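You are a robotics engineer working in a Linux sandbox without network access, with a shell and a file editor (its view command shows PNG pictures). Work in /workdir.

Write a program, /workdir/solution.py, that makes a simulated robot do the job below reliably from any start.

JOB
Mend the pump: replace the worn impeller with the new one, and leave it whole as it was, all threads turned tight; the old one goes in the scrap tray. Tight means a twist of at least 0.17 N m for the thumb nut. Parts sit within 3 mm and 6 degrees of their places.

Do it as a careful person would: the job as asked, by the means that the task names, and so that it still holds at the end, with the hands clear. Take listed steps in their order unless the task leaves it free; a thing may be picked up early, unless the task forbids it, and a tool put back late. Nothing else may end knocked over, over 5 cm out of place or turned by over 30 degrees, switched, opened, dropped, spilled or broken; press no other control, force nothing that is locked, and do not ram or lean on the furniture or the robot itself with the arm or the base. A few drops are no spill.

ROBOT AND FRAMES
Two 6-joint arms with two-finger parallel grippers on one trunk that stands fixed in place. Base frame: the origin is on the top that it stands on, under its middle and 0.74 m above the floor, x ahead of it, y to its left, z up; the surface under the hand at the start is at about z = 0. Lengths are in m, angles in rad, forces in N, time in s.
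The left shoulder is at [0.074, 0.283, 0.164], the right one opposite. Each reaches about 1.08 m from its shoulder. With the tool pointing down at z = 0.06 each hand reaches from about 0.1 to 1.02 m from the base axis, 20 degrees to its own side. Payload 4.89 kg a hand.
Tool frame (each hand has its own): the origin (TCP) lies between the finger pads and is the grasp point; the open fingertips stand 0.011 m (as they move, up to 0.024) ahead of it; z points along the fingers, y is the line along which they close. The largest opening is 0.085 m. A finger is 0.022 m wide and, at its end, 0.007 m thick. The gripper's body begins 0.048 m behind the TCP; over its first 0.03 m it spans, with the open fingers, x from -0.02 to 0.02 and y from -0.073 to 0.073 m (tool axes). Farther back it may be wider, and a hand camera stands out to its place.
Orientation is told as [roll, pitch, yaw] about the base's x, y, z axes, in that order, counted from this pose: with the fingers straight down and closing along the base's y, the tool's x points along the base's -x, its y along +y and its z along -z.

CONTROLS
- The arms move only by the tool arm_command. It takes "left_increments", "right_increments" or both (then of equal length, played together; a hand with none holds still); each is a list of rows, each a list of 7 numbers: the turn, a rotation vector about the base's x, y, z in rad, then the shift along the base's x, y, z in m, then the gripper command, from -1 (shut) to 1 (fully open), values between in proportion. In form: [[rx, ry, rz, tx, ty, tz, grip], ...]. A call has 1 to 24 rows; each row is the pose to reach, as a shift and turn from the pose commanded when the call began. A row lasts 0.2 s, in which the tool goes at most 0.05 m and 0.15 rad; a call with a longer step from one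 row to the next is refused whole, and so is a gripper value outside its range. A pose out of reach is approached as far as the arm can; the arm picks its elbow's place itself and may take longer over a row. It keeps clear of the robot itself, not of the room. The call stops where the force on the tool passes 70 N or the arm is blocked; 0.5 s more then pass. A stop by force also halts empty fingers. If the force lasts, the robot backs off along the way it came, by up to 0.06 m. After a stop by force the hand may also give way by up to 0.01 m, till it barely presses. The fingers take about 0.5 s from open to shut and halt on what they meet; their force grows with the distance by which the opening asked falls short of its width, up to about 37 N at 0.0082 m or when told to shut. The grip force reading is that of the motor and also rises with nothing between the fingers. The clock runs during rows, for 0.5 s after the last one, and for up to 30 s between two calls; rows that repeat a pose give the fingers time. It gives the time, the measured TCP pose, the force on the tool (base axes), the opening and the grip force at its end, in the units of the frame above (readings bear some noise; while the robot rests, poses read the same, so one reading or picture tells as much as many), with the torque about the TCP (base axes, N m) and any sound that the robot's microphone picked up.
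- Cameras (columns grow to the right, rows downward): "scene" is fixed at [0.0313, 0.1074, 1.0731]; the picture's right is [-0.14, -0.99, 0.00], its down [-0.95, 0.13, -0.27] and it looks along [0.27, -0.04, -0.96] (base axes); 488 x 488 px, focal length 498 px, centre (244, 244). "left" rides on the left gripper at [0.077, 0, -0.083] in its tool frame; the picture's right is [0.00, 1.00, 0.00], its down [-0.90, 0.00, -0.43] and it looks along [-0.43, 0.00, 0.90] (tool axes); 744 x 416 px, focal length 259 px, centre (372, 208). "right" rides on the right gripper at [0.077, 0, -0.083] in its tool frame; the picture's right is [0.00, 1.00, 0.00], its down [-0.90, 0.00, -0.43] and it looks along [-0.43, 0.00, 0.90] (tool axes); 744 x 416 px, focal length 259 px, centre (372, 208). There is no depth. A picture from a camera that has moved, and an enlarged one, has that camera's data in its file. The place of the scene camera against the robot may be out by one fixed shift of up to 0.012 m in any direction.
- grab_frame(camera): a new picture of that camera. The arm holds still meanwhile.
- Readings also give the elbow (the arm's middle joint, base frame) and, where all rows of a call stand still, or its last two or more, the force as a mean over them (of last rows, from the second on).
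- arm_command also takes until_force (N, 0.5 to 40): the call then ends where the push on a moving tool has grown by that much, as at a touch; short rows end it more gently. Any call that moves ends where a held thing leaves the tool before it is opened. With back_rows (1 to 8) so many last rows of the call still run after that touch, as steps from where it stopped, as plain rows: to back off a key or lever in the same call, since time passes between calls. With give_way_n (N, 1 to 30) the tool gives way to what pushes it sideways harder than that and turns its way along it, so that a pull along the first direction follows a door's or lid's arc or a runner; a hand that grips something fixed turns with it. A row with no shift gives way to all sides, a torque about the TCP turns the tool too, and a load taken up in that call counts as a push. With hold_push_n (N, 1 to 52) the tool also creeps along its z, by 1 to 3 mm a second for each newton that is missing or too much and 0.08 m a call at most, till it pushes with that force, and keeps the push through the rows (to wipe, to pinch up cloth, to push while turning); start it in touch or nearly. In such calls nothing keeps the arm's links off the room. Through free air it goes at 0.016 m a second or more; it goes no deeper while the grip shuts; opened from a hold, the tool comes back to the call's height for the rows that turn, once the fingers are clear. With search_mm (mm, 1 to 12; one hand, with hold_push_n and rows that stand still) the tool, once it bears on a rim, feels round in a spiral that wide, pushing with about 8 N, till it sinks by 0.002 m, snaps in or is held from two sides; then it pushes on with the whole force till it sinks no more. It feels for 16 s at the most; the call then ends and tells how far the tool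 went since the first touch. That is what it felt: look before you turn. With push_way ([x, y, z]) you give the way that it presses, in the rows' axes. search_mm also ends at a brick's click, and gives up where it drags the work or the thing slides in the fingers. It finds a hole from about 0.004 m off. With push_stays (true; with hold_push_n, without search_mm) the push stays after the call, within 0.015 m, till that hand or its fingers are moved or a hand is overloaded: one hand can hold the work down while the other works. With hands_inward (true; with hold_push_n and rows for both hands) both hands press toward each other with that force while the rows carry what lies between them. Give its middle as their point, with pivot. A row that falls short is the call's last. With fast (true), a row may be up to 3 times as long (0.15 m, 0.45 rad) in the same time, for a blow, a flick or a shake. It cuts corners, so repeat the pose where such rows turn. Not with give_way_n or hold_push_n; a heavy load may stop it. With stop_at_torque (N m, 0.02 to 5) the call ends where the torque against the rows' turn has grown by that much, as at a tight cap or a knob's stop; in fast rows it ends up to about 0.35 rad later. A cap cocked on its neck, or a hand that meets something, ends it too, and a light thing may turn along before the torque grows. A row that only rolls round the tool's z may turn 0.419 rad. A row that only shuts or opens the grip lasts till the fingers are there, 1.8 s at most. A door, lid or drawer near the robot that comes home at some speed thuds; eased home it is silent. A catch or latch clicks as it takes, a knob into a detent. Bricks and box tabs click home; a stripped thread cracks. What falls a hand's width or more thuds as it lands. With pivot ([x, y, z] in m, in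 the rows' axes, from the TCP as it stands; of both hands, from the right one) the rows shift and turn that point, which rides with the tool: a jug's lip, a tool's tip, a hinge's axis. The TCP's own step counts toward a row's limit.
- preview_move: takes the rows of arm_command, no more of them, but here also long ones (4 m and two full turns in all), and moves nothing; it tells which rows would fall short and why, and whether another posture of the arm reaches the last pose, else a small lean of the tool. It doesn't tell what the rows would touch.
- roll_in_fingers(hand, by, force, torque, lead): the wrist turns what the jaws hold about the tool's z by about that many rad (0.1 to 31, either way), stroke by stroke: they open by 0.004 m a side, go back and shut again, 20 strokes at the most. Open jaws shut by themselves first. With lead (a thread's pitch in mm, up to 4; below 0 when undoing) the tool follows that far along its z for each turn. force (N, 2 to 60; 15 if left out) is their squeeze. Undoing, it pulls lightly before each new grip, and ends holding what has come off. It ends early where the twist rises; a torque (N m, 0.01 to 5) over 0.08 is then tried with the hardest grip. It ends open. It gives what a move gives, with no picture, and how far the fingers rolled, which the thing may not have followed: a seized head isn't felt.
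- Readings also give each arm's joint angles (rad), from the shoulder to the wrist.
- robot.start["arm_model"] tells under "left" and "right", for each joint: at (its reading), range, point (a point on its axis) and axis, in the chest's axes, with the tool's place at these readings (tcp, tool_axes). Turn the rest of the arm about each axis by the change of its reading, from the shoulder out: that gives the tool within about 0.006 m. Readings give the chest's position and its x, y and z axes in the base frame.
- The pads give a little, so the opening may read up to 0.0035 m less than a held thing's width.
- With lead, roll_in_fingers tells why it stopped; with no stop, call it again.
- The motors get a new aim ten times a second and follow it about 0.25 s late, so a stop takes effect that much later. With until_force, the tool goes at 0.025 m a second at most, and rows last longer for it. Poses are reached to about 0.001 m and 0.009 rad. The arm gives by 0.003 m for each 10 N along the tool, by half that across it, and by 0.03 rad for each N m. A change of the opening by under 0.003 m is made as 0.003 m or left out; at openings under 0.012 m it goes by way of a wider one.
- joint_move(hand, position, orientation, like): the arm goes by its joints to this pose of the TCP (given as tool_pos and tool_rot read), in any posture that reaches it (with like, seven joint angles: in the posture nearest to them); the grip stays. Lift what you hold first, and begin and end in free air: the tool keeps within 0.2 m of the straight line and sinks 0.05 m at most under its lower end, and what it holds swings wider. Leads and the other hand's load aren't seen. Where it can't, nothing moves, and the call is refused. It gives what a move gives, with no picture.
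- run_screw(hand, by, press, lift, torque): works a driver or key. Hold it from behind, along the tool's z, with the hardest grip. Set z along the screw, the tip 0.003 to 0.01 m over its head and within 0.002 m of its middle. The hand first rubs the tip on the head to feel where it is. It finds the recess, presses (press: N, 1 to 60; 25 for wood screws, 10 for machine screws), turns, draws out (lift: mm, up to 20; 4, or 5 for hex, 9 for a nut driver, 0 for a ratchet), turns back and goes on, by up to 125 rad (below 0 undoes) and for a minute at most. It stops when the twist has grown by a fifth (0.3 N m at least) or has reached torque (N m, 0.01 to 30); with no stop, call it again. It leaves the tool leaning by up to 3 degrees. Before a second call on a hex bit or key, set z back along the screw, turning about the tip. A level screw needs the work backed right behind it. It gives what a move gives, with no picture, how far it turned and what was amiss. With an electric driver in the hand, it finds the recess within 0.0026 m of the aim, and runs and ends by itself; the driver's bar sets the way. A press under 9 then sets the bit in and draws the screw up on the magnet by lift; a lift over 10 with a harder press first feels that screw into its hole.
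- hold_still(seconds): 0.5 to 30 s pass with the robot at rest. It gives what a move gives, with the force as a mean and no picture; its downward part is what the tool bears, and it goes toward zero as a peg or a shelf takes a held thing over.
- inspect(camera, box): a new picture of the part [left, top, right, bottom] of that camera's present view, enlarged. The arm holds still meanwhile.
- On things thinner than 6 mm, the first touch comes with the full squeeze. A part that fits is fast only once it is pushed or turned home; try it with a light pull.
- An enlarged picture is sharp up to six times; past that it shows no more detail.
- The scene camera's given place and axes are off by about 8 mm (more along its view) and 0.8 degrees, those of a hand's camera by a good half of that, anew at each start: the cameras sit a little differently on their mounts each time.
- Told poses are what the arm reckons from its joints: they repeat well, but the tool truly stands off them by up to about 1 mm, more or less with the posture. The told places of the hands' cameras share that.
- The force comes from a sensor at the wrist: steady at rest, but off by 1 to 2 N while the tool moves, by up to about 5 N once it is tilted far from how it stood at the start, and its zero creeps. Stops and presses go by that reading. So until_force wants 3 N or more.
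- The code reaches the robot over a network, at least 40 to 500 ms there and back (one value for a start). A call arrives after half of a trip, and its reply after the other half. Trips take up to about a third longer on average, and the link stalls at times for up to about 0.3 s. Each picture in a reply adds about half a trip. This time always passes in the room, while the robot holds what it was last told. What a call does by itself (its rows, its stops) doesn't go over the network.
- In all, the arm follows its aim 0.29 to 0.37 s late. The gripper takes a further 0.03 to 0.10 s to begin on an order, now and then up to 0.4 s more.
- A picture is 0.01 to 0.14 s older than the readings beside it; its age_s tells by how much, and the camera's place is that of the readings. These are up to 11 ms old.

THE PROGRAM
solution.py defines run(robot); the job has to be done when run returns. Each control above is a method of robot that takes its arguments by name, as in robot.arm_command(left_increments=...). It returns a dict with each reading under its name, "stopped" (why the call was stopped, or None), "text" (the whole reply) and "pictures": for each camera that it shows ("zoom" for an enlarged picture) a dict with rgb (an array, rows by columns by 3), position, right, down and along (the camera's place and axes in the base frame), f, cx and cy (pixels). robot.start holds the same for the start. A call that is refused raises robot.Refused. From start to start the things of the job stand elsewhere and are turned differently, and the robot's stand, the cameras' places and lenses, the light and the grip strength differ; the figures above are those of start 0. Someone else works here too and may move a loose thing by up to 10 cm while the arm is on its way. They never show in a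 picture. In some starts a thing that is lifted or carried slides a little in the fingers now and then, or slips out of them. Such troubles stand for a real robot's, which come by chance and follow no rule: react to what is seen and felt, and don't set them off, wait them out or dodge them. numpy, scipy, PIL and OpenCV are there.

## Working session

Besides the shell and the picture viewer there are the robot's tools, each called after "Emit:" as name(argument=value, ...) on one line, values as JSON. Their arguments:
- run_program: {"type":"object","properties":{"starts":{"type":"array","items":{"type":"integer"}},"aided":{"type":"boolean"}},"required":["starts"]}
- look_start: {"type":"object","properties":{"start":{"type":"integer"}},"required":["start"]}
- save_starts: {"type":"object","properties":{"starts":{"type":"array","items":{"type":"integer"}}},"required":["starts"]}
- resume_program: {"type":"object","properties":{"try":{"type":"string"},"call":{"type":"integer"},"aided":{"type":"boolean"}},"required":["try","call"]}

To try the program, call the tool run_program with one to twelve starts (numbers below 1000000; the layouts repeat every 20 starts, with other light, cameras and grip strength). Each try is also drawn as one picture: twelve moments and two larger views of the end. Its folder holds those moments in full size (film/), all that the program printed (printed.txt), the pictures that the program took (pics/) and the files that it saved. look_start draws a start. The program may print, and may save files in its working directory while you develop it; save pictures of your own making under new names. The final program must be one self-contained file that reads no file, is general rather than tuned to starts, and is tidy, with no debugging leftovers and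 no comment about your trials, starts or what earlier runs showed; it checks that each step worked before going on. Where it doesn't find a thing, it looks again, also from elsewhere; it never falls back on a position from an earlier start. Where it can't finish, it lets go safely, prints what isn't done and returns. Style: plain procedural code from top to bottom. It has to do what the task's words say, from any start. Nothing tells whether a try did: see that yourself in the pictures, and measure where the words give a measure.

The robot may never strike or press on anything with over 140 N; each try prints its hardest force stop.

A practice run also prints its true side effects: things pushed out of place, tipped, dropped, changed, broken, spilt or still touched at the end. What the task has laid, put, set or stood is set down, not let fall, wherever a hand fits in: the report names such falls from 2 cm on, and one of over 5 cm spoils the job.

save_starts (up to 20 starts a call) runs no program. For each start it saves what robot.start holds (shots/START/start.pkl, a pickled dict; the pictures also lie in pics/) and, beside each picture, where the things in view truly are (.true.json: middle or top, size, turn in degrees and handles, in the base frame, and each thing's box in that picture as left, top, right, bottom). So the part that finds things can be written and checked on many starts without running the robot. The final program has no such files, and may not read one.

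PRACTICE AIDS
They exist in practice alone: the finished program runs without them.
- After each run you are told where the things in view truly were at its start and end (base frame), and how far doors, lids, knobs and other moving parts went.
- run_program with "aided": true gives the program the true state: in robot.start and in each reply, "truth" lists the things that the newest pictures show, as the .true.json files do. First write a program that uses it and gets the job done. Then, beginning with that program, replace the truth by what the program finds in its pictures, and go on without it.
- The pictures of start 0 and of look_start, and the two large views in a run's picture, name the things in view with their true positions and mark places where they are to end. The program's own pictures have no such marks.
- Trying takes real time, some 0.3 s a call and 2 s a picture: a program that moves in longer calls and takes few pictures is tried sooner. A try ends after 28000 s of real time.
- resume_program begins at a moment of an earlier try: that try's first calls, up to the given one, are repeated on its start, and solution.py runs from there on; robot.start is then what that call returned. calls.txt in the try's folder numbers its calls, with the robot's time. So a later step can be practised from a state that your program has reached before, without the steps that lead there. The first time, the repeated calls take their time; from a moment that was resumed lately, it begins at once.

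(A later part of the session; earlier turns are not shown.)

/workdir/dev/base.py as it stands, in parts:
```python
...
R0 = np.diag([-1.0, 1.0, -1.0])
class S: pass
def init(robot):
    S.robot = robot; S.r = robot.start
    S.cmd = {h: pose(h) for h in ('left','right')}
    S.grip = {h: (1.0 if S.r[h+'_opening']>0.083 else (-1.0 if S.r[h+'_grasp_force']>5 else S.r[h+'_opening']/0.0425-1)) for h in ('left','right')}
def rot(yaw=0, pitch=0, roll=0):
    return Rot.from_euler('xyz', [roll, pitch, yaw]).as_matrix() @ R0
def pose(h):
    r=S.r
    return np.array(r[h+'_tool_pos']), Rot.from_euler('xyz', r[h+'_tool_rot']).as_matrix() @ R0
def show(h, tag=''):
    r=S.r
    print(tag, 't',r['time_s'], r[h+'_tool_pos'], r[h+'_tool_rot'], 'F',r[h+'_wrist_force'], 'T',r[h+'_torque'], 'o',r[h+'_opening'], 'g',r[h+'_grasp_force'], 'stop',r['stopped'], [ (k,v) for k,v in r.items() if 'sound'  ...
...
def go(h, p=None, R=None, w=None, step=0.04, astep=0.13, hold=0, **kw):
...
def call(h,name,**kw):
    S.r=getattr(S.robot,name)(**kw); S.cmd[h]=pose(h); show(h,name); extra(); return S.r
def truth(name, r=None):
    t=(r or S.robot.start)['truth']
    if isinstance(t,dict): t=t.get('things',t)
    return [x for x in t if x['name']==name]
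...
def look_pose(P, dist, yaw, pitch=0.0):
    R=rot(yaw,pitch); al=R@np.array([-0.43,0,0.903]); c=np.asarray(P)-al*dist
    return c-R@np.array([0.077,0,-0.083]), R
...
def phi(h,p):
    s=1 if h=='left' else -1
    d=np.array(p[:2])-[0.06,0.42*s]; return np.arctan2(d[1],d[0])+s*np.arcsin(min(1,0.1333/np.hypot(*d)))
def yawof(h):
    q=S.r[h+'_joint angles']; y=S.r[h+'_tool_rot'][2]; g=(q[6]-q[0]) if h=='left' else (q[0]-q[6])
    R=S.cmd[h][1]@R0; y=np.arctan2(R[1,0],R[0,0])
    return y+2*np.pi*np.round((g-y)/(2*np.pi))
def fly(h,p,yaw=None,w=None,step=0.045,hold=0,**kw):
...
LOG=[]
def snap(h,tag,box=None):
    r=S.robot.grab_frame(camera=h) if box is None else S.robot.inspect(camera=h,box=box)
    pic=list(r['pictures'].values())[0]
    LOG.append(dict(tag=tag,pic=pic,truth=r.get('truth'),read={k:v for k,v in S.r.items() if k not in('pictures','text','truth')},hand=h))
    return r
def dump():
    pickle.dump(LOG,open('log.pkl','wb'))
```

View /workdir/pics/a.png

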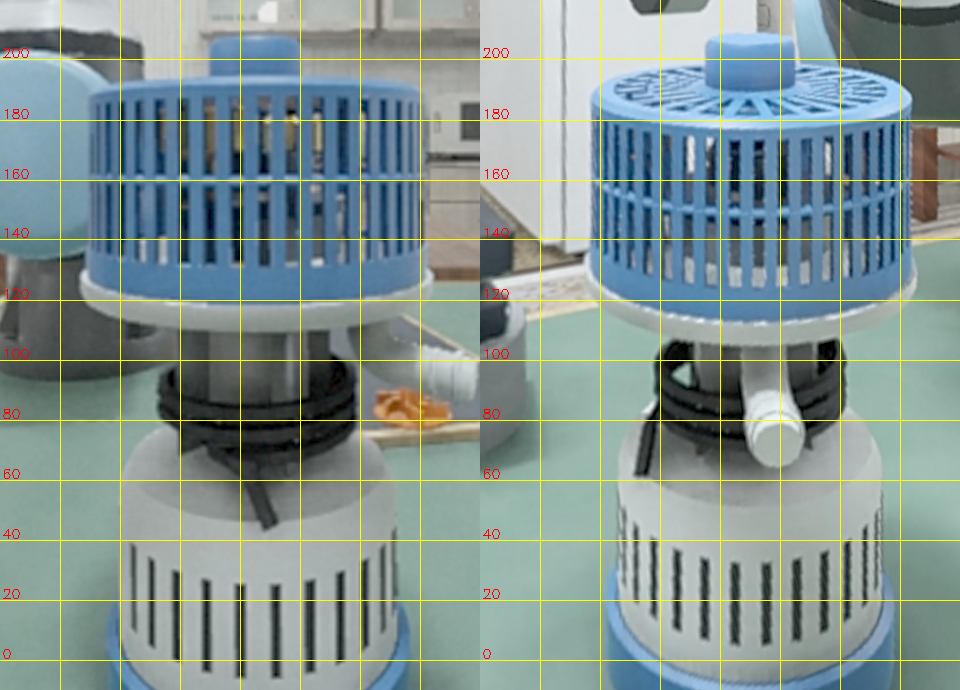

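```bash
cd /workdir; cat >> dev/base.py <<'EOF'
def side_ik(h,p,R):
    """joint angles with the wrist flipped"""
    s=1 if h=='left' else -1
    W=np.array(p)-0.242*R[:,2]; f=phi(h,W); out=np.array([np.cos(f),np.sin(f),0]); n=np.array([-out[1],out[0],0])
    u=np.cross(R[:,2],n); u/=np.linalg.norm(u)   # tool down -> outward
    u=-u
    w1=W-0.0997*u-np.array([0.06,0.42*s,0.164]); x,z=w1@out,w1[2]
    q3=np.arccos(np.clip((x*x+z*z-0.425**2-0.3922**2)/(2*0.425*0.3922),-1,1))
    q2=np.arctan2(x,z)-np.arctan2(0.3922*np.sin(q3),0.425+0.3922*np.cos(q3))
    q4=q2+q3+np.pi/2-np.arctan2(u@out,u[2]); q4=(q4+1.15)%(2*np.pi)-1.15
    q5=-np.arccos(-s*R[:,2]@n)
    q6=s*np.arctan2(u@R[:,1],-u@R[:,0])*-1
    return np.array([-s*f,q2,0,q3,q4,q5,q6]),w1+[0.06,0.42*s,0.164]
def fk(model,q,chest=np.array([0,0,0.164])):
    R=np.eye(3);t=np.zeros(3)
    for a,p,d in zip(model['axis'],model['point'],np.array(q)-model['at']):
        Rj=Rot.from_rotvec(np.array(a)*d).as_matrix(); p=np.array(p)
        t=t+R@(p-Rj@p); R=R@Rj
    return R@model['tcp']+t+chest, R@np.array(model['tool_axes']).T
EOF
cat > dev/t3.py <<'EOF'
exec(open('dev/base.py').read())
np.set_printoptions(precision=3,suppress=True)
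s=pickle.load(open('shots/0/start.pkl','rb'))
for h,c,sg in (('right',(0.207,0.064),1),('left',(0.186,-0.089),-1),('right',(0.176,0.007),1),('right',(0.142,0.089),1),('right',(0.334,0.041),1)):
  for dd in (60,80,100,120):
    d=np.radians(dd*sg); R=rot(d,-np.radians(78)); p=np.array([*c,0.10])-0.055*R[:,2]
    q,w1=side_ik(h,p,R); P,RR=fk(s['arm_model'][h],q)
    print(h,c,dd,q,w1,np.linalg.norm(P-p).round(4),Rot.from_matrix(RR@R.T).magnitude().round(3))
EOF
python3 dev/t3.py
```

```text
Traceback (most recent call last):
  File "/workdir/dev/t3.py", line 8, in <module>
    print(h,c,dd,q,w1,np.linalg.norm(P-p).round(4),Rot.from_matrix(RR@R.T).magnitude().round(3))
                                                   ^^^^^^^^^^^^^^^^^^^^^^^^^^^^^^^^^^^^^^^^^
AttributeError: 'float' object has no attribute 'round'
```

```bash
cd /workdir; sed -i 's/Rot.from_matrix(RR@R.T).magnitude().round(3)/round(Rot.from_matrix(RR@R.T).magnitude(),3)/' dev/t3.py; python3 dev/t3.py
```

```text
right (0.207, 0.064) 60 [ 0.952 -0.003  0.     2.572  0.788 -1.478  3.122] [ 0.074 -0.171  0.259] 0.0006 0.0
right (0.207, 0.064) 80 [ 0.467  0.005  0.     2.582  0.674 -0.67   2.87 ] [ 0.186 -0.207  0.256] 0.0008 0.0
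right (0.207, 0.064) 100 [ 0.29   0.377  0.     2.296  0.027 -0.239  2.078] [ 0.342 -0.197  0.209] 0.0008 0.0
right (0.207, 0.064) 120 [ 0.307  0.785  0.     2.05  -1.098 -0.3    0.757] [ 0.419 -0.166  0.091] 0.001 0.0
left (0.186, -0.089) 60 [ 1.103  0.066  0.     2.499  0.785 -1.625 -3.13 ] [0.05  0.144 0.259] 0.0008 0.0
left (0.186, -0.089) 80 [ 0.642  0.028  0.     2.549  0.723 -0.837  2.949] [0.158 0.18  0.257] 0.0009 0.0
left (0.186, -0.089) 100 [ 0.413  0.278  0.     2.325  0.3   -0.316  2.434] [0.298 0.17  0.236] 0.0009 0.0
left (0.186, -0.089) 120 [ 0.395  0.751  0.     2.013 -0.922 -0.245  1.013] [0.41 0.13 0.11] 0.0009 0.0
right (0.176, 0.007) 60 [ 0.889 -0.206  0.     2.735  0.746 -1.416  3.108] [ 0.044 -0.228  0.259] 0.0007 0.0
right (0.176, 0.007) 80 [ 0.104 -0.103  0.     2.755  0.424 -0.347  2.514] [ 0.186 -0.273  0.241] 0.0008 0.0
right (0.176, 0.007) 100 [ 0.045  0.651  0.     2.49  -0.547 -0.246  1.011] [ 0.312 -0.275  0.11 ] 0.0009 0.0
right (0.176, 0.007) 120 [ 0.154  0.78   0.     2.268 -1.133 -0.423  0.492] [ 0.371 -0.237  0.076] 0.001 0.0
right (0.142, 0.089) 60 [ 1.285  0.085  0.     2.478  0.777 -1.803 -3.091] [ 0.003 -0.142  0.259] 0.0006 0.0
right (0.142, 0.089) 80 [ 0.796 -0.011  0.     2.585  0.751 -0.986  3.   ] [ 0.109 -0.179  0.258] 0.0007 0.0
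right (0.142, 0.089) 100 [ 0.495  0.185  0.     2.421  0.442 -0.381  2.582] [ 0.242 -0.171  0.244] 0.0008 0.0
right (0.142, 0.089) 120 [ 0.449  0.682  0.     2.087 -0.71  -0.222  1.225] [ 0.372 -0.122  0.129] 0.0009 0.0
right (0.334, 0.041) 60 [ 0.446  0.047  0.     2.525  0.749 -0.985  3.   ] [ 0.211 -0.2    0.258] 0.0007 0.0
right (0.334, 0.041) 80 [ 0.175  0.224  0.     2.356  0.454 -0.405  2.623] [ 0.335 -0.236  0.246] 0.0008 0.0
right (0.334, 0.041) 100 [ 0.124  0.689  0.     2.003 -0.681 -0.215  1.334] [ 0.481 -0.233  0.139] 0.0009 0.0
right (0.334, 0.041) 120 [ 0.175  0.894  0.     1.798  4.819 -0.405  0.519] [ 0.531 -0.201  0.077] 0.001 0.0
```

```bash
cd /workdir; cat > dev/eC.py <<'EOF'
def run(robot):
    init(robot)
    st=np.array(truth('pump strainer')[0]['centre']); sp=np.radians(truth('pump strainer')[0]['yaw']+90)
    h='right'; a=np.radians(98); R=rot(a,-np.radians(78)); d=np.array([np.cos(a),np.sin(a),0]); c=np.array([st[0],st[1],0])
    fly('left',[0.45,0.5,0.45]); fly(h,[0.35,-0.15,0.42])
    p=c-0.10*d+[0,0,0.33]; q,_=side_ik(h,p,R); print(q)
    call(h,'joint_move',hand=h,position=list(p),orientation=list(Rot.from_matrix(R@R0).as_euler('xyz')),like=list(q)); print(S.r['right_joint angles'])
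    S.cmd[h]=(p,R)
    go(h,c-0.10*d+[0,0,0.13],w=0); show(h); print(S.r['right_joint angles'])
    snap(h,'side'); snap('scene','s')
    toward=np.cos(sp-a)<-0.5
    aim=c+(0.055*np.array([np.cos(sp),np.sin(sp),0]) if toward else 0)
    for z in (0.108,0.098,0.088,0.078):
        tip=aim+[0,0,z]; far=0.04 if toward else 0.075
        go(h,tip-far*d-0.024*R[:,2],R)
        go(h,tip+(0.02 if toward else -0.01)*d-0.024*R[:,2],R,step=0.004,until_force=4)
        t=pose(h)[0]+0.024*R[:,2]-c; print('probe',z,'tip',t.round(4),'r',np.hypot(*t[:2]).round(4),S.r[h+'_wrist_force'],bool(S.r['stopped']))
        if z==0.098: snap(h,'probe')
        go(h,tip-far*d-0.024*R[:,2],R)
    go(h,c-0.10*d+[0,0,0.10],R,w=0.085); go(h,c-0.01*d+[0,0,0.10],R,step=0.004,until_force=5); show(h,'adv'); print((pose(h)[0]-c)@d)
    snap(h,'adv'); go(h,w=0,hold=2); show(h,'grip'); snap(h,'grip'); snap('scene','s')
    print(S.r['right_joint angles'])
    dump()
EOF
cat dev/base.py dev/eC.py > solution.py
```

```text
(no output)
```

Emit:
run_program(starts=[10,15], aided=true)

```text
start 10: the program ran to its end; ended at 26 s after 25 calls; force stops 0; side effects: none; picture: runs/010_start10/film.png
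truly, at the start (base frame, m): roof cooler pump middle [0.202, 0.043, 0.083], turned -154.0 degrees; new impeller middle [0.184, 0.305, 0.021], turned -68.0 degrees; pump cover middle [0.199, 0.048, 0.159], turned -154.0 degrees; thumb nut middle [0.232, 0.064, 0.167], turned -154.0 degrees; thumb nut middle [0.167, 0.033, 0.167], turned -154.0 degrees; pump strainer middle [0.199, 0.048, 0.167], turned -154.0 degrees; scrap top [0.298, -0.201, 0.004], turned -119.0 degrees; pump leaflet middle [0.559, 0.104, 0.133], turned -87.0 degrees; scrap tray middle [0.298, -0.201, 0.011], turned -119.0 degrees
truly, at the end (base frame, m): roof cooler pump middle [0.202, 0.043, 0.083], turned -154.0 degrees; pump cover middle [0.199, 0.048, 0.159], turned -154.0 degrees; thumb nut middle [0.232, 0.064, 0.167], turned -154.0 degrees; thumb nut middle [0.167, 0.033, 0.167], turned -154.0 degrees; pump strainer middle [0.199, 0.048, 0.167], turned -154.0 degrees; scrap top [0.298, -0.201, 0.004], turned -119.0 degrees; scrap tray middle [0.298, -0.201, 0.011], turned -119.0 degrees; teapot crown middle [0.1, -0.24, 0.018], turned -84.0 degrees; pump leaflet middle [0.559, 0.104, 0.133], turned -87.0 degrees
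[ 0.00679025 -0.05055058  0.          2.34902925  4.88283341 -0.24748994
  0.99957644]
joint_move t 7.7 [0.2131, -0.0512, 0.3302] [-0.005, -1.358, 1.719] F [-1.8, 1.3, -0.5] T [0.05, 0.06, -0.26] o 0.0853 g 0.1 stop None []
[0.003, -0.74, 0.0, 2.419, 1.11, 0.253, -2.157]
 t 9.4 [0.2125, -0.0512, 0.1723] [-0.002, -1.362, 1.71] F [-1.1, 1.8, 0.0] T [-0.04, 0.08, -0.11] o 0.0 g 42.5 stop None []
[0.002, -0.442, 0.0, 2.779, 1.766, 0.25, -2.154]
probe 0.108 tip [ 0.0271 -0.0732  0.1508] r 0.078 [-1.2, 1.4, -0.2] False
probe 0.098 tip [ 0.0278 -0.0739  0.1476] r 0.0789 [-1.2, 1.6, -0.1] False
probe 0.088 tip [ 0.0278 -0.0739  0.1476] r 0.0789 [-1.2, 1.3, 0.0] False
probe 0.078 tip [ 0.0278 -0.0739  0.1476] r 0.0789 [-1.3, 1.6, 0.2] False
adv t 23.9 [0.2292, -0.0499, 0.1529] [0.0, -1.361, 1.707] F [-1.5, 1.4, -0.1] T [-0.03, 0.08, -0.22] o 0.0847 g 0.0 stop None []
-0.10115027157879371
grip t 26.0 [0.2292, -0.0499, 0.1528] [0.0, -1.361, 1.707] F [-1.6, 1.6, -0.2] T [-0.03, 0.07, -0.22] o 0.0 g 45.0 stop None []
[0.009, -0.26, 0.0, 2.786, 1.986, 0.246, -2.126]

start 15: the program ran to its end; ended at 24 s after 25 calls; force stops 0; side effects: none; picture: runs/010_start15/film.png
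truly, at the start (base frame, m): roof cooler pump middle [0.177, 0.059, 0.083], turned -45.0 degrees; new impeller middle [0.21, 0.294, 0.021], turned -46.0 degrees; pump cover middle [0.173, 0.054, 0.159], turned -45.0 degrees; thumb nut middle [0.147, 0.08, 0.167], turned -45.0 degrees; thumb nut middle [0.198, 0.029, 0.167], turned -45.0 degrees; pump strainer middle [0.173, 0.054, 0.167], turned -45.0 degrees; scrap top [0.312, -0.224, 0.004], turned -119.0 degrees; pump leaflet middle [0.565, 0.079, 0.133], turned -90.0 degrees; scrap tray middle [0.312, -0.224, 0.011], turned -119.0 degrees
truly, at the end (base frame, m): roof cooler pump middle [0.177, 0.059, 0.083], turned -45.0 degrees; new impeller middle [0.21, 0.294, 0.021], turned -46.0 degrees; pump cover middle [0.173, 0.054, 0.159], turned -45.0 degrees; thumb nut middle [0.147, 0.08, 0.167], turned -45.0 degrees; thumb nut middle [0.198, 0.029, 0.167], turned -45.0 degrees; pump strainer middle [0.173, 0.054, 0.167], turned -45.0 degrees; teapot crown middle [0.1, -0.24, 0.018], turned -84.0 degrees; scrap tray middle [0.312, -0.224, 0.011], turned -119.0 degrees; pump leaflet middle [0.565, 0.079, 0.133], turned -90.0 degrees
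[ 0.0445874  -0.11307555  0.          2.36388182  4.97250089 -0.22970584
  1.14090185]
joint_move t 7.4 [0.1869, -0.0453, 0.3296] [0.012, -1.363, 1.7] F [-0.2, -1.0, 2.8] T [-0.39, -0.15, -0.07] o 0.0852 g 0.0 stop None []
[0.04, -0.838, 0.0, 2.473, 1.187, 0.23, -2.028]
 t 8.8 [0.1865, -0.045, 0.2081] [0.009, -1.36, 1.702] F [-0.1, -0.7, 2.8] T [-0.39, -0.14, -0.03] o 0.0 g 48.0 stop None []
[0.04, -0.675, 0.0, 2.766, 1.658, 0.232, -2.012]
probe 0.108 tip [ 0.0103 -0.0759  0.2031] r 0.0766 [-0.1, -0.9, 2.9] False
probe 0.098 tip [ 0.0103 -0.0759  0.2031] r 0.0766 [0.0, -0.6, 2.8] False
probe 0.088 tip [ 0.0103 -0.0759  0.2031] r 0.0766 [-0.1, -0.7, 2.9] False
probe 0.078 tip [ 0.0103 -0.0759  0.2031] r 0.0766 [-0.2, -0.7, 2.9] False
adv t 22.2 [0.1856, -0.0378, 0.2247] [0.014, -1.36, 1.695] F [0.3, -0.6, 2.4] T [-0.33, -0.13, 0.01] o 0.0848 g 0.1 stop None []
-0.09266018978257297
grip t 24.0 [0.1856, -0.0378, 0.2246] [0.014, -1.36, 1.695] F [0.3, -0.6, 2.5] T [-0.33, -0.13, 0.01] o 0.0 g 47.5 stop None []
[0.082, -0.682, 0.0, 2.77, 1.836, 0.218, -1.826]
```

```bash
cd /workdir; cat > dev/eC.py <<'EOF'
def run(robot):
    init(robot)
    st=np.array(truth('pump strainer')[0]['centre']); sp=np.radians(truth('pump strainer')[0]['yaw']+90)
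    h,o,a=('left','right',-65) if st[0]>0.5 else ('right','left',72)
    a=np.radians(a); R=rot(a,-np.radians(75)); d=np.array([np.cos(a),np.sin(a),0]); c=np.array([st[0],st[1],0])
    fly(o,[0.45,0.5*(1 if o=='left' else -1),0.45])
    p=c-0.085*d+[0,0,0.36]; q,_=side_ik(h,p,R); print(q)
    call(h,'joint_move',hand=h,position=list(p),orientation=list(Rot.from_matrix(R@R0).as_euler('xyz')),like=list(q)); print(S.r[h+'_joint angles'])
    S.cmd[h]=(p,R)
    toward=np.cos(sp-a)<-0.5
    aim=c+(0.055*np.array([np.cos(sp),np.sin(sp),0]) if toward else 0)
    far=0.03 if toward else 0.062
    go(h,aim-far*d+[0,0,0.25]-0.024*R[:,2],w=0)
    for z in (0.108,0.098,0.088,0.078,0.068,0.058):
        tip=aim+[0,0,z]
        go(h,tip-far*d-0.024*R[:,2],R)
        if z==0.098: snap(h,'probe')
        go(h,tip+(0.04 if toward else -0.01)*d-0.024*R[:,2],R,step=0.004,until_force=4)
        t=pose(h)[0]+0.024*R[:,2]-c; print('probe',z,'tip',t.round(4),'r',np.hypot(*t[:2]).round(4),S.r[h+'_wrist_force'],bool(S.r['stopped']))
        go(h,tip-far*d-0.024*R[:,2],R)
    go(h,c-0.09*d+[0,0,0.095],R); go(h,w=0.085,hold=2);  go(h,c-0.01*d+[0,0,0.095],R,step=0.004,until_force=5); show(h,'adv'); print((pose(h)[0]-c)@d)
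    snap(h,'adv'); go(h,w=0,hold=2); show(h,'grip'); snap(h,'grip'); snap('scene','s')
    print(S.r[h+'_joint angles'])
    dump()
EOF
cat dev/base.py dev/eC.py > solution.py
```

```text
(no output)
```

Emit:
run_program(starts=[8,9,15], aided=true)

```text
start 8: the program ran to its end; ended at 39 s after 29 calls; force stops 0; side effects: cp body is still touched; picture: runs/011_start8/film.png
truly, at the start (base frame, m): roof cooler pump middle [0.689, -0.036, 0.083], turned 25.0 degrees; new impeller middle [0.523, -0.19, 0.02], turned -61.0 degrees; pump cover middle [0.691, -0.042, 0.159], turned 25.0 degrees; thumb nut middle [0.659, -0.057, 0.167], turned 25.0 degrees; thumb nut middle [0.724, -0.027, 0.167], turned 25.0 degrees; pump strainer middle [0.691, -0.042, 0.167], turned 25.0 degrees; scrap top [0.524, 0.207, 0.004], turned 122.0 degrees; spares board middle [0.553, -0.333, 0.01], turned 96.0 degrees; scrap tray middle [0.524, 0.207, 0.011], turned 122.0 degrees
truly, at the end (base frame, m): roof cooler pump middle [0.697, -0.033, 0.084], turned 12.0 degrees; new impeller middle [0.523, -0.19, 0.02], turned -61.0 degrees; pump cover middle [0.697, -0.041, 0.16], turned 12.0 degrees; thumb nut middle [0.661, -0.048, 0.167], turned 12.0 degrees; thumb nut middle [0.732, -0.034, 0.169], turned 12.0 degrees; pump strainer middle [0.697, -0.041, 0.168], turned 12.0 degrees; scrap top [0.534, 0.193, 0.004], turned 119.0 degrees; scrap tray middle [0.534, 0.193, 0.011], turned 119.0 degrees; teapot crown middle [0.75, 0.29, 0.018], turned 95.0 degrees; spares board middle [0.553, -0.333, 0.01], turned 96.0 degrees; pump leaflet middle [0.277, 0.01, 0.133], turned 93.0 degrees
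[ 0.07920607  0.40232032  0.          1.28303985 -0.38327822 -0.57280877
  2.71313896]
joint_move t 6.0 [0.6553, 0.0347, 0.3593] [-0.007, -1.309, -1.126] F [1.4, -1.3, 1.8] T [0.21, 0.13, -0.13] o 0.0853 g 0.0 stop None []
[0.079, 0.403, 0.0, 1.283, -0.382, -0.574, 2.716]
probe 0.108 tip [-0.0285  0.0609  0.1079] r 0.0672 [1.7, -0.1, 1.7] True
probe 0.098 tip [-0.0293  0.0629  0.098 ] r 0.0694 [1.2, -0.4, 1.7] True
probe 0.088 tip [-0.0284  0.062   0.0884] r 0.0682 [1.0, -0.4, 1.0] True
probe 0.078 tip [-0.0344  0.0717  0.0781] r 0.0795 [2.2, -1.9, 4.3] True
probe 0.068 tip [-0.0359  0.0753  0.0725] r 0.0834 [2.4, -2.9, 5.9] True
probe 0.058 tip [-0.0348  0.076   0.0676] r 0.0836 [0.1, -1.6, 7.7] True
adv t 37.5 [0.6834, -0.0222, 0.0935] [0.03, -1.346, -1.168] F [1.0, -1.0, 1.6] T [0.17, 0.11, -0.13] o 0.085 g 0.0 stop stopped in row 19 (left hand): the force on the tool changed by as much as was asked; the commanded pose now lies on the row's line, as far along as the tool got []
-0.02115679297255496
grip t 39.2 [0.6874, -0.0186, 0.0956] [0.054, -1.349, -1.183] F [11.7, 5.8, 5.2] T [0.09, -0.09, 0.23] o 0.0619 g 54.5 stop None []
[0.168, 0.728, 0.0, 1.501, 0.283, -0.646, 2.826]

start 9: the program ran to its end; ended at 42 s after 29 calls; force stops 0; side effects: cp body is still touched; picture: runs/011_start9/film.png
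truly, at the start (base frame, m): roof cooler pump middle [0.654, -0.066, 0.083], turned 140.0 degrees; new impeller middle [0.633, -0.328, 0.021], turned -134.0 degrees; pump cover middle [0.658, -0.061, 0.159], turned 140.0 degrees; thumb nut middle [0.686, -0.085, 0.167], turned 140.0 degrees; thumb nut middle [0.631, -0.038, 0.167], turned 140.0 degrees; pump strainer middle [0.658, -0.061, 0.167], turned 140.0 degrees; scrap top [0.505, 0.17, 0.004], turned 56.0 degrees; pump leaflet middle [0.284, -0.028, 0.133], turned 90.0 degrees; scrap tray middle [0.505, 0.17, 0.011], turned 56.0 degrees; spares board middle [0.548, -0.388, 0.01], turned 85.0 degrees
truly, at the end (base frame, m): roof cooler pump middle [0.655, -0.066, 0.083], turned 139.0 degrees; new impeller middle [0.633, -0.328, 0.021], turned -134.0 degrees; pump cover middle [0.659, -0.061, 0.159], turned 139.0 degrees; thumb nut middle [0.686, -0.085, 0.167], turned 139.0 degrees; thumb nut middle [0.632, -0.038, 0.167], turned 139.0 degrees; pump strainer middle [0.659, -0.061, 0.167], turned 139.0 degrees; scrap top [0.505, 0.17, 0.004], turned 56.0 degrees; teapot crown middle [0.75, 0.19, 0.018], turned 95.0 degrees; scrap tray middle [0.505, 0.17, 0.011], turned 56.0 degrees; pump leaflet middle [0.284, -0.028, 0.133], turned 90.0 degrees; spares board middle [0.548, -0.388, 0.01], turned 85.0 degrees
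[ 0.12407233  0.33535687  0.          1.37269495 -0.32967487 -0.61256154
  2.75039823]
joint_move t 5.6 [0.6221, 0.0166, 0.36] [-0.003, -1.309, -1.131] F [-1.9, -4.6, 1.3] T [0.32, -0.03, 0.49] o 0.0851 g 0.0 stop None []
[0.122, 0.335, 0.0, 1.372, -0.332, -0.609, 2.749]
probe 0.108 tip [-0.0121  0.0272  0.1074] r 0.0298 [-1.7, -3.9, 1.0] True
probe 0.098 tip [-0.0138  0.0291  0.0984] r 0.0322 [-2.3, -3.9, 0.5] True
probe 0.088 tip [-0.0149  0.0308  0.0879] r 0.0342 [-2.3, -3.7, 1.3] True
probe 0.078 tip [-0.017   0.0356  0.0785] r 0.0394 [-2.3, -2.6, 1.0] True
probe 0.068 tip [-0.017   0.0383  0.0677] r 0.0419 [-2.8, -3.0, 1.6] True
probe 0.058 tip [-0.0268  0.0551  0.059 ] r 0.0613 [-1.7, -5.8, 3.7] True
adv t 40.0 [0.6536, -0.051, 0.0935] [0.009, -1.317, -1.143] F [-2.6, -3.7, 0.7] T [0.21, -0.07, 0.52] o 0.0851 g 0.1 stop None []
-0.010922598222025608
grip t 41.7 [0.6538, -0.0502, 0.0938] [0.011, -1.316, -1.143] F [-4.5, -0.1, 0.9] T [0.45, -0.5, 0.8] o 0.0636 g 59.4 stop None []
[0.239, 0.696, 0.0, 1.545, 0.276, -0.716, 2.834]

start 15: the program ran to its end; ended at 34 s after 29 calls; force stops 0; side effects: cp basket is still touched; picture: runs/011_start15/film.png
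truly, at the start (base frame, m): roof cooler pump middle [0.177, 0.059, 0.083], turned -45.0 degrees; new impeller middle [0.21, 0.294, 0.021], turned -46.0 degrees; pump cover middle [0.173, 0.054, 0.159], turned -45.0 degrees; thumb nut middle [0.147, 0.08, 0.167], turned -45.0 degrees; thumb nut middle [0.198, 0.029, 0.167], turned -45.0 degrees; pump strainer middle [0.173, 0.054, 0.167], turned -45.0 degrees; scrap top [0.312, -0.224, 0.004], turned -119.0 degrees; pump leaflet middle [0.565, 0.079, 0.133], turned -90.0 degrees; scrap tray middle [0.312, -0.224, 0.011], turned -119.0 degrees
truly, at the end (base frame, m): roof cooler pump middle [0.177, 0.059, 0.083], turned -46.0 degrees; new impeller middle [0.21, 0.294, 0.021], turned -46.0 degrees; pump cover middle [0.172, 0.054, 0.159], turned -46.0 degrees; thumb nut middle [0.147, 0.08, 0.167], turned -46.0 degrees; thumb nut middle [0.197, 0.028, 0.167], turned -46.0 degrees; pump strainer middle [0.172, 0.054, 0.167], turned -46.0 degrees; scrap top [0.312, -0.224, 0.004], turned -119.0 degrees; teapot crown middle [0.1, -0.24, 0.018], turned -84.0 degrees; scrap tray middle [0.312, -0.224, 0.011], turned -119.0 degrees; pump leaflet middle [0.565, 0.079, 0.133], turned -90.0 degrees; spares board middle [0.304, 0.394, 0.01], turned -93.0 degrees
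[ 0.59555144 -0.63516446  0.          2.17809179 -0.35512854 -0.9359504
  2.9429269 ]
joint_move t 6.1 [0.1461, -0.0266, 0.3598] [0.002, -1.309, 1.255] F [0.2, 0.0, 1.1] T [-0.18, -0.01, 0.0] o 0.0852 g 0.0 stop None []
[0.593, -0.635, 0.0, 2.178, -0.356, -0.934, 2.943]
probe 0.108 tip [-0.0169 -0.0513  0.1773] r 0.054 [0.5, -0.7, 1.3] True
probe 0.098 tip [-0.0174 -0.052   0.1664] r 0.0548 [0.4, -1.7, 1.7] True
probe 0.088 tip [-0.0175 -0.052   0.1646] r 0.0548 [0.5, -2.1, 1.9] True
probe 0.078 tip [-0.0175 -0.0521  0.1645] r 0.0549 [0.9, -1.3, 1.8] True
probe 0.068 tip [-0.0176 -0.0521  0.1644] r 0.055 [0.4, -1.3, 1.8] True
probe 0.058 tip [-0.0176 -0.052   0.1646] r 0.0549 [0.5, -1.0, 2.0] True
adv t 31.7 [0.1715, 0.0518, 0.2019] [0.0, -1.311, 1.258] F [0.2, -0.3, 1.4] T [-0.23, -0.01, 0.0] o 0.0848 g 0.1 stop None []
-0.0025558498274117513
grip t 33.4 [0.1711, 0.0514, 0.204] [-0.002, -1.312, 1.262] F [-0.2, -1.1, 6.8] T [-0.03, 0.1, 0.04] o 0.0295 g 61.1 stop None []
[0.852, -0.201, 0.0, 2.363, 0.312, -1.176, 3.032]
```

```bash
cd /workdir; cat > dev/eD.py <<'EOF'
T={}
def look(h,tag,box=None):
    r=snap(h,tag,box)
    n=[x for x in r['truth'] if x['name']=='thumb nut']
    for x in r['truth']: T[x['name']]=x
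    if n: T['nuts']=n
    return r
def pt(*names):
    print('   TRUE',[(x['name'][:9],x['centre'],x['yaw'],x['tilt']) for x in LOG[-1]['truth'] if x['name'] in names])
def C(n): return np.array(T[n].get('centre',T[n].get('top')))
def boxd(p,x):
    a=np.radians(x['yaw']); d=p-np.array(x.get('centre',x.get('top')))[:2]; u=np.array([np.cos(a)*d[0]+np.sin(a)*d[1],-np.sin(a)*d[0]+np.cos(a)*d[1]])
    return np.linalg.norm(np.maximum(np.abs(u)-np.array(x['size'][:2])/2,0))
USED=[]
def place(h,c,sp,r):
    s=1 if h=='left' else -1; best=None
    for x in np.arange(-0.1,0.85,0.02):
      for y in np.arange(-0.45,0.45,0.02):
        p=np.array([x,y])
        if np.hypot(*p)<0.17 or np.hypot(x-0.06,y-0.42*s)<0.30 or np.hypot(x-0.06,y+0.42*s)<0.25 or x<0.1: continue
        ok=all(boxd(p,v)>(0.10 if k=='pump leaflet' else 0.11 if k=='roof cooler pump' else r) for k,v in T.items() if k in('pump leaflet','roof cooler pump','scrap','teapot crown','spares board','new impeller'))
        if not ok or any(np.linalg.norm(p-q)<r+rr for q,rr in USED): continue
        cost=np.linalg.norm(p-c[:2])+0.3*np.hypot(x-0.06,y-0.42*s)+(0.3 if np.linalg.norm(p-c[:2]-0.15*np.array([np.cos(sp),np.sin(sp)]))<0.11 else 0)
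        if best is None or cost<best[0]: best=(cost,p)
    USED.append((best[1],r)); return best[1]
def near(h,p,yaw,period=2*np.pi):
    f=phi(h,p); return f+(yaw-f+period/2)%period-period/2
def over(h,p,yaw=None,w=None,z=0.30):
    q=S.cmd[h][0]
    if q[2]<z-0.02: fly(h,[q[0],q[1],z])
    fly(h,[p[0],p[1],z],phi(h,p) if yaw is None else yaw,w=w)
def down(h,z0,z1,f=4):
    p=S.cmd[h][0]; fly(h,[p[0],p[1],z0]); go(h,[p[0],p[1],z1],step=0.003,until_force=f); S.cmd[h]=(np.array([p[0],p[1],pose(h)[0][2]]),rot(yawof(h))); print('down',S.r[h+'_tool_pos'],S.r[h+'_wrist_force'],bool(S.r['stopped']),S.r.get('heard'))
def creep(h,dz,n,tag):
    out=[]
    for i in range(n):
        fly(h,S.cmd[h][0]+[0,0,dz]); out.append((S.r[h+'_tool_pos'][2],S.r[h+'_wrist_force'][2],S.r.get('heard')))
        if S.r.get('heard') or abs(S.r[h+'_wrist_force'][2])>42: break
    print(tag,out)
def stroke(h,a,b,dz,w,**kw):
    p=S.cmd[h][0]; fly(h,p,a,w=w); fly(h,p,a,w=0); 
    n=int(np.ceil(abs(b-a)/0.41))
    rows=[[0,0,(b-a)*i/n,0,0,dz*i/n,-1] for i in range(1,n+1)]
    try: S.r=S.robot.arm_command(**{h+'_increments':rows},**kw)
    except S.robot.Refused as e:
        print('refused',e); n=int(np.ceil(abs(b-a)/0.41)); rows=[[0,0,(b-a)*i/n,0,0,0,-1] for i in range(1,n+1)]+[[0,0,b-a,0,0,dz,-1]]
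        S.r=S.robot.arm_command(**{h+'_increments':rows},**kw)
    S.cmd[h]=(p+[0,0,dz],rot(b))
    if S.r['stopped']: S.cmd[h]=pose(h); S.cmd[h]=(p,rot(yawof(h)))
    print('stroke',S.r['time_s'],S.r[h+'_tool_pos'],S.r[h+'_joint angles'][6],S.r[h+'_wrist_force'],S.r[h+'_torque'],S.r[h+'_opening'],(S.r['stopped'] or '')[:70],S.r.get('heard'))
def pinch(o,c,sp):
    e=np.array([np.cos(sp),np.sin(sp),0]); th=0.5; R=rot(sp+np.pi,-th); p=np.array([c[0],c[1],0.099])+0.057*e-0.013*R[:,2]
    a=p-0.16*R[:,2]; over(o,a,near(o,a-0.1*R[:,2],sp+np.pi),w=0.035,z=0.36); go(o,a,R); go(o,p-0.03*R[:,2]); look(o,'spout')
    go(o,p,step=0.004,until_force=5); show(o,'at spout'); print(p,S.r[o+'_joint angles']); go(o,w=0,hold=1); show(o,'pinch'); return R
def unpinch(o,R):
    go(o,w=0.035,hold=1); go(o,S.cmd[o][0]-0.2*R[:,2]); p=S.cmd[o][0]; go(o,[p[0],p[1],0.40],rot(yawof(o))); rest(o)
def rest(o):
    p=[0.45,0.50*(1 if o=='left' else -1),0.48]; fly(o,p,phi(o,p))
def run(robot):
    init(robot)
    try: job(robot)
    finally: dump()
def job(robot):
    for x in robot.start['truth']: T[x['name']]=x
    c=C('pump strainer'); yaw=np.radians(T['pump strainer']['yaw']); sp=yaw+np.pi/2
    tip=c[:2]+0.2*np.array([np.cos(sp),np.sin(sp)])
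    sc={k:abs((sp-phi(k,tip)+np.pi)%(2*np.pi)-np.pi) for k in('left','right')}; print(sc)
    h='left' if C('new impeller')[1]>0 else 'right'; o='right' if h=='left' else 'left'
    if sc[o]<0.6: h,o=o,h
    print('worker',h)
    rest(o); over(h,c,phi(h,c)+1.5,z=0.45); look(h,'survey'); over(h,c,phi(h,c)-1.5,z=0.45); look(h,'survey'); look('scene','scene')
    ps,pc,p1,p2=place(h,c,sp,0.075),place(h,c,sp,0.06),place(h,c,sp,0.035),place(h,c,sp,0.035); print(ps,pc,p1,p2)
    ys=near(h,c,sp); over(h,c,ys,w=0.045); fly(h,[c[0],c[1],0.214])
    R=pinch(o,c,sp); fly(h,S.cmd[h][0],w=0); show(h,'knob')
    creep(h,0.002,14,'pull'); show(o); look('scene','pulled'); pt('roof cooler pump','pump strainer')
    unpinch(o,R)
    over(h,ps,near(h,ps,ys)); down(h,0.092,0.07); fly(h,S.cmd[h][0],w=0.045); fly(h,S.cmd[h][0]+[0,0,0.05]); look(h,'strainer_parked')
    c=C('pump cover'); over(h,c,phi(h,c)+2.6,w=0.085); fly(h,[c[0],c[1],0.26])
    for a in (2.6,0.5,-1.6): fly(h,S.cmd[h][0],phi(h,c)+a); look(h,'cal')
    fly(h,[c[0],c[1],0.21],phi(h,c)-2.6)
    for a in (-2.6,-0.5,1.6): fly(h,S.cmd[h][0],phi(h,c)+a); look(h,'cal')
    for k,pp in ((0,p1),(1,p2)):
        look(h,'nuts'); n=np.array(T['nuts'][k]['centre']); f=phi(h,n)
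        over(h,n,f-2.8,w=0.035,z=0.23); look(h,'over_nut',[292,140,452,300]); fly(h,[n[0],n[1],0.194])
        for i in range(8): stroke(h,f-2.8,f+2.8,0.00089,0.032)
        creep(h,0.0015,4,'nutpull')
        if S.r[h+'_wrist_force'][2]<-6: print('nut stuck'); return
        fly(h,S.cmd[h][0]+[0,0,0.015]); look(h,'nut_held',[292,170,452,330]); pt('pump cover','thumb nut')
        over(h,pp); down(h,0.05,0.03); fly(h,S.cmd[h][0],w=0.035); fly(h,S.cmd[h][0]+[0,0,0.04]); look(h,'nut_parked')
        over(h,c)
    look(h,'cover'); c=C('pump cover'); yc=near(h,c,np.radians(T['pump cover']['yaw']),np.pi)
    over(h,c,yc,w=0.045); fly(h,[c[0],c[1],0.21]); look(h,'cover'); fly(h,[c[0],c[1],0.180]); fly(h,S.cmd[h][0],w=0); fly(h,[c[0],c[1],0.21],step=0.01); look(h,'cover_held')
    over(h,pc,near(h,pc,yc)); down(h,0.04,0.02); fly(h,S.cmd[h][0],w=0.045); fly(h,S.cmd[h][0]+[0,0,0.04]); look(h,'cover_parked')
    over(h,c,ys,w=0.025); fly(h,[c[0],c[1],0.21]); look(h,'worn'); look(h,'worn',[292,140,452,300]); c=C('worn impeller')
    fly(h,[c[0],c[1],0.176]); fly(h,S.cmd[h][0],w=0); show(h,'hub'); creep(h,0.002,9,'imp pull'); look(h,'worn_held'); pt('roof cooler pump','worn impeller')
    if S.r[h+'_wrist_force'][2]<-10:
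        fly(h,[c[0],c[1],0.176],step=0.005); R=pinch(o,c,sp); creep(h,0.002,14,'imp pull2'); show(o); look(h,'worn_held'); pt('roof cooler pump','worn impeller'); unpinch(o,R)
    t=C('scrap'); over(h,t); look(h,'tray'); down(h,0.055,0.03); fly(h,S.cmd[h][0],w=0.03)
    over(h,c,w=0.085); fly(h,[c[0],c[1],0.21]); look(h,'bare'); look(h,'bare',[292,140,452,300])
    go(h,*look_pose([c[0],c[1],0.15],0.14,yawof(h),-0.6)); look(h,'bare_side',[272,100,472,300]); go(h,[c[0],c[1],0.3],rot(yawof(h)))
    m=C('new impeller'); print(T['new impeller']); over(h,m); fly(h,[m[0],m[1],0.08],w=0.03); look(h,'new'); m=C('new impeller')
    if T['new impeller']['tilt']>1: return
    fly(h,[m[0],m[1],m[2]+0.027]); fly(h,S.cmd[h][0],w=0); show(h,'new'); over(h,c); look(h,'new_held'); c=C('roof cooler pump'); a=np.radians(T['roof cooler pump']['yaw']+90); c=c-0.0065*np.array([np.cos(a),np.sin(a),0])
    fly(h,[c[0],c[1],0.205]); look(h,'new_held',[292,170,452,330]); down(h,0.2,0.174); creep(h,-0.0015,10,'imp push'); look(h,'new_in'); pt('roof cooler pump','new impeller')
    fly(h,[c[0],c[1],pose(h)[0][2]],w=0.03); fly(h,[c[0],c[1],0.21]); look(h,'new_in')
EOF
cat dev/base.py dev/eD.py > solution.py
```

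```text
(no output)
```

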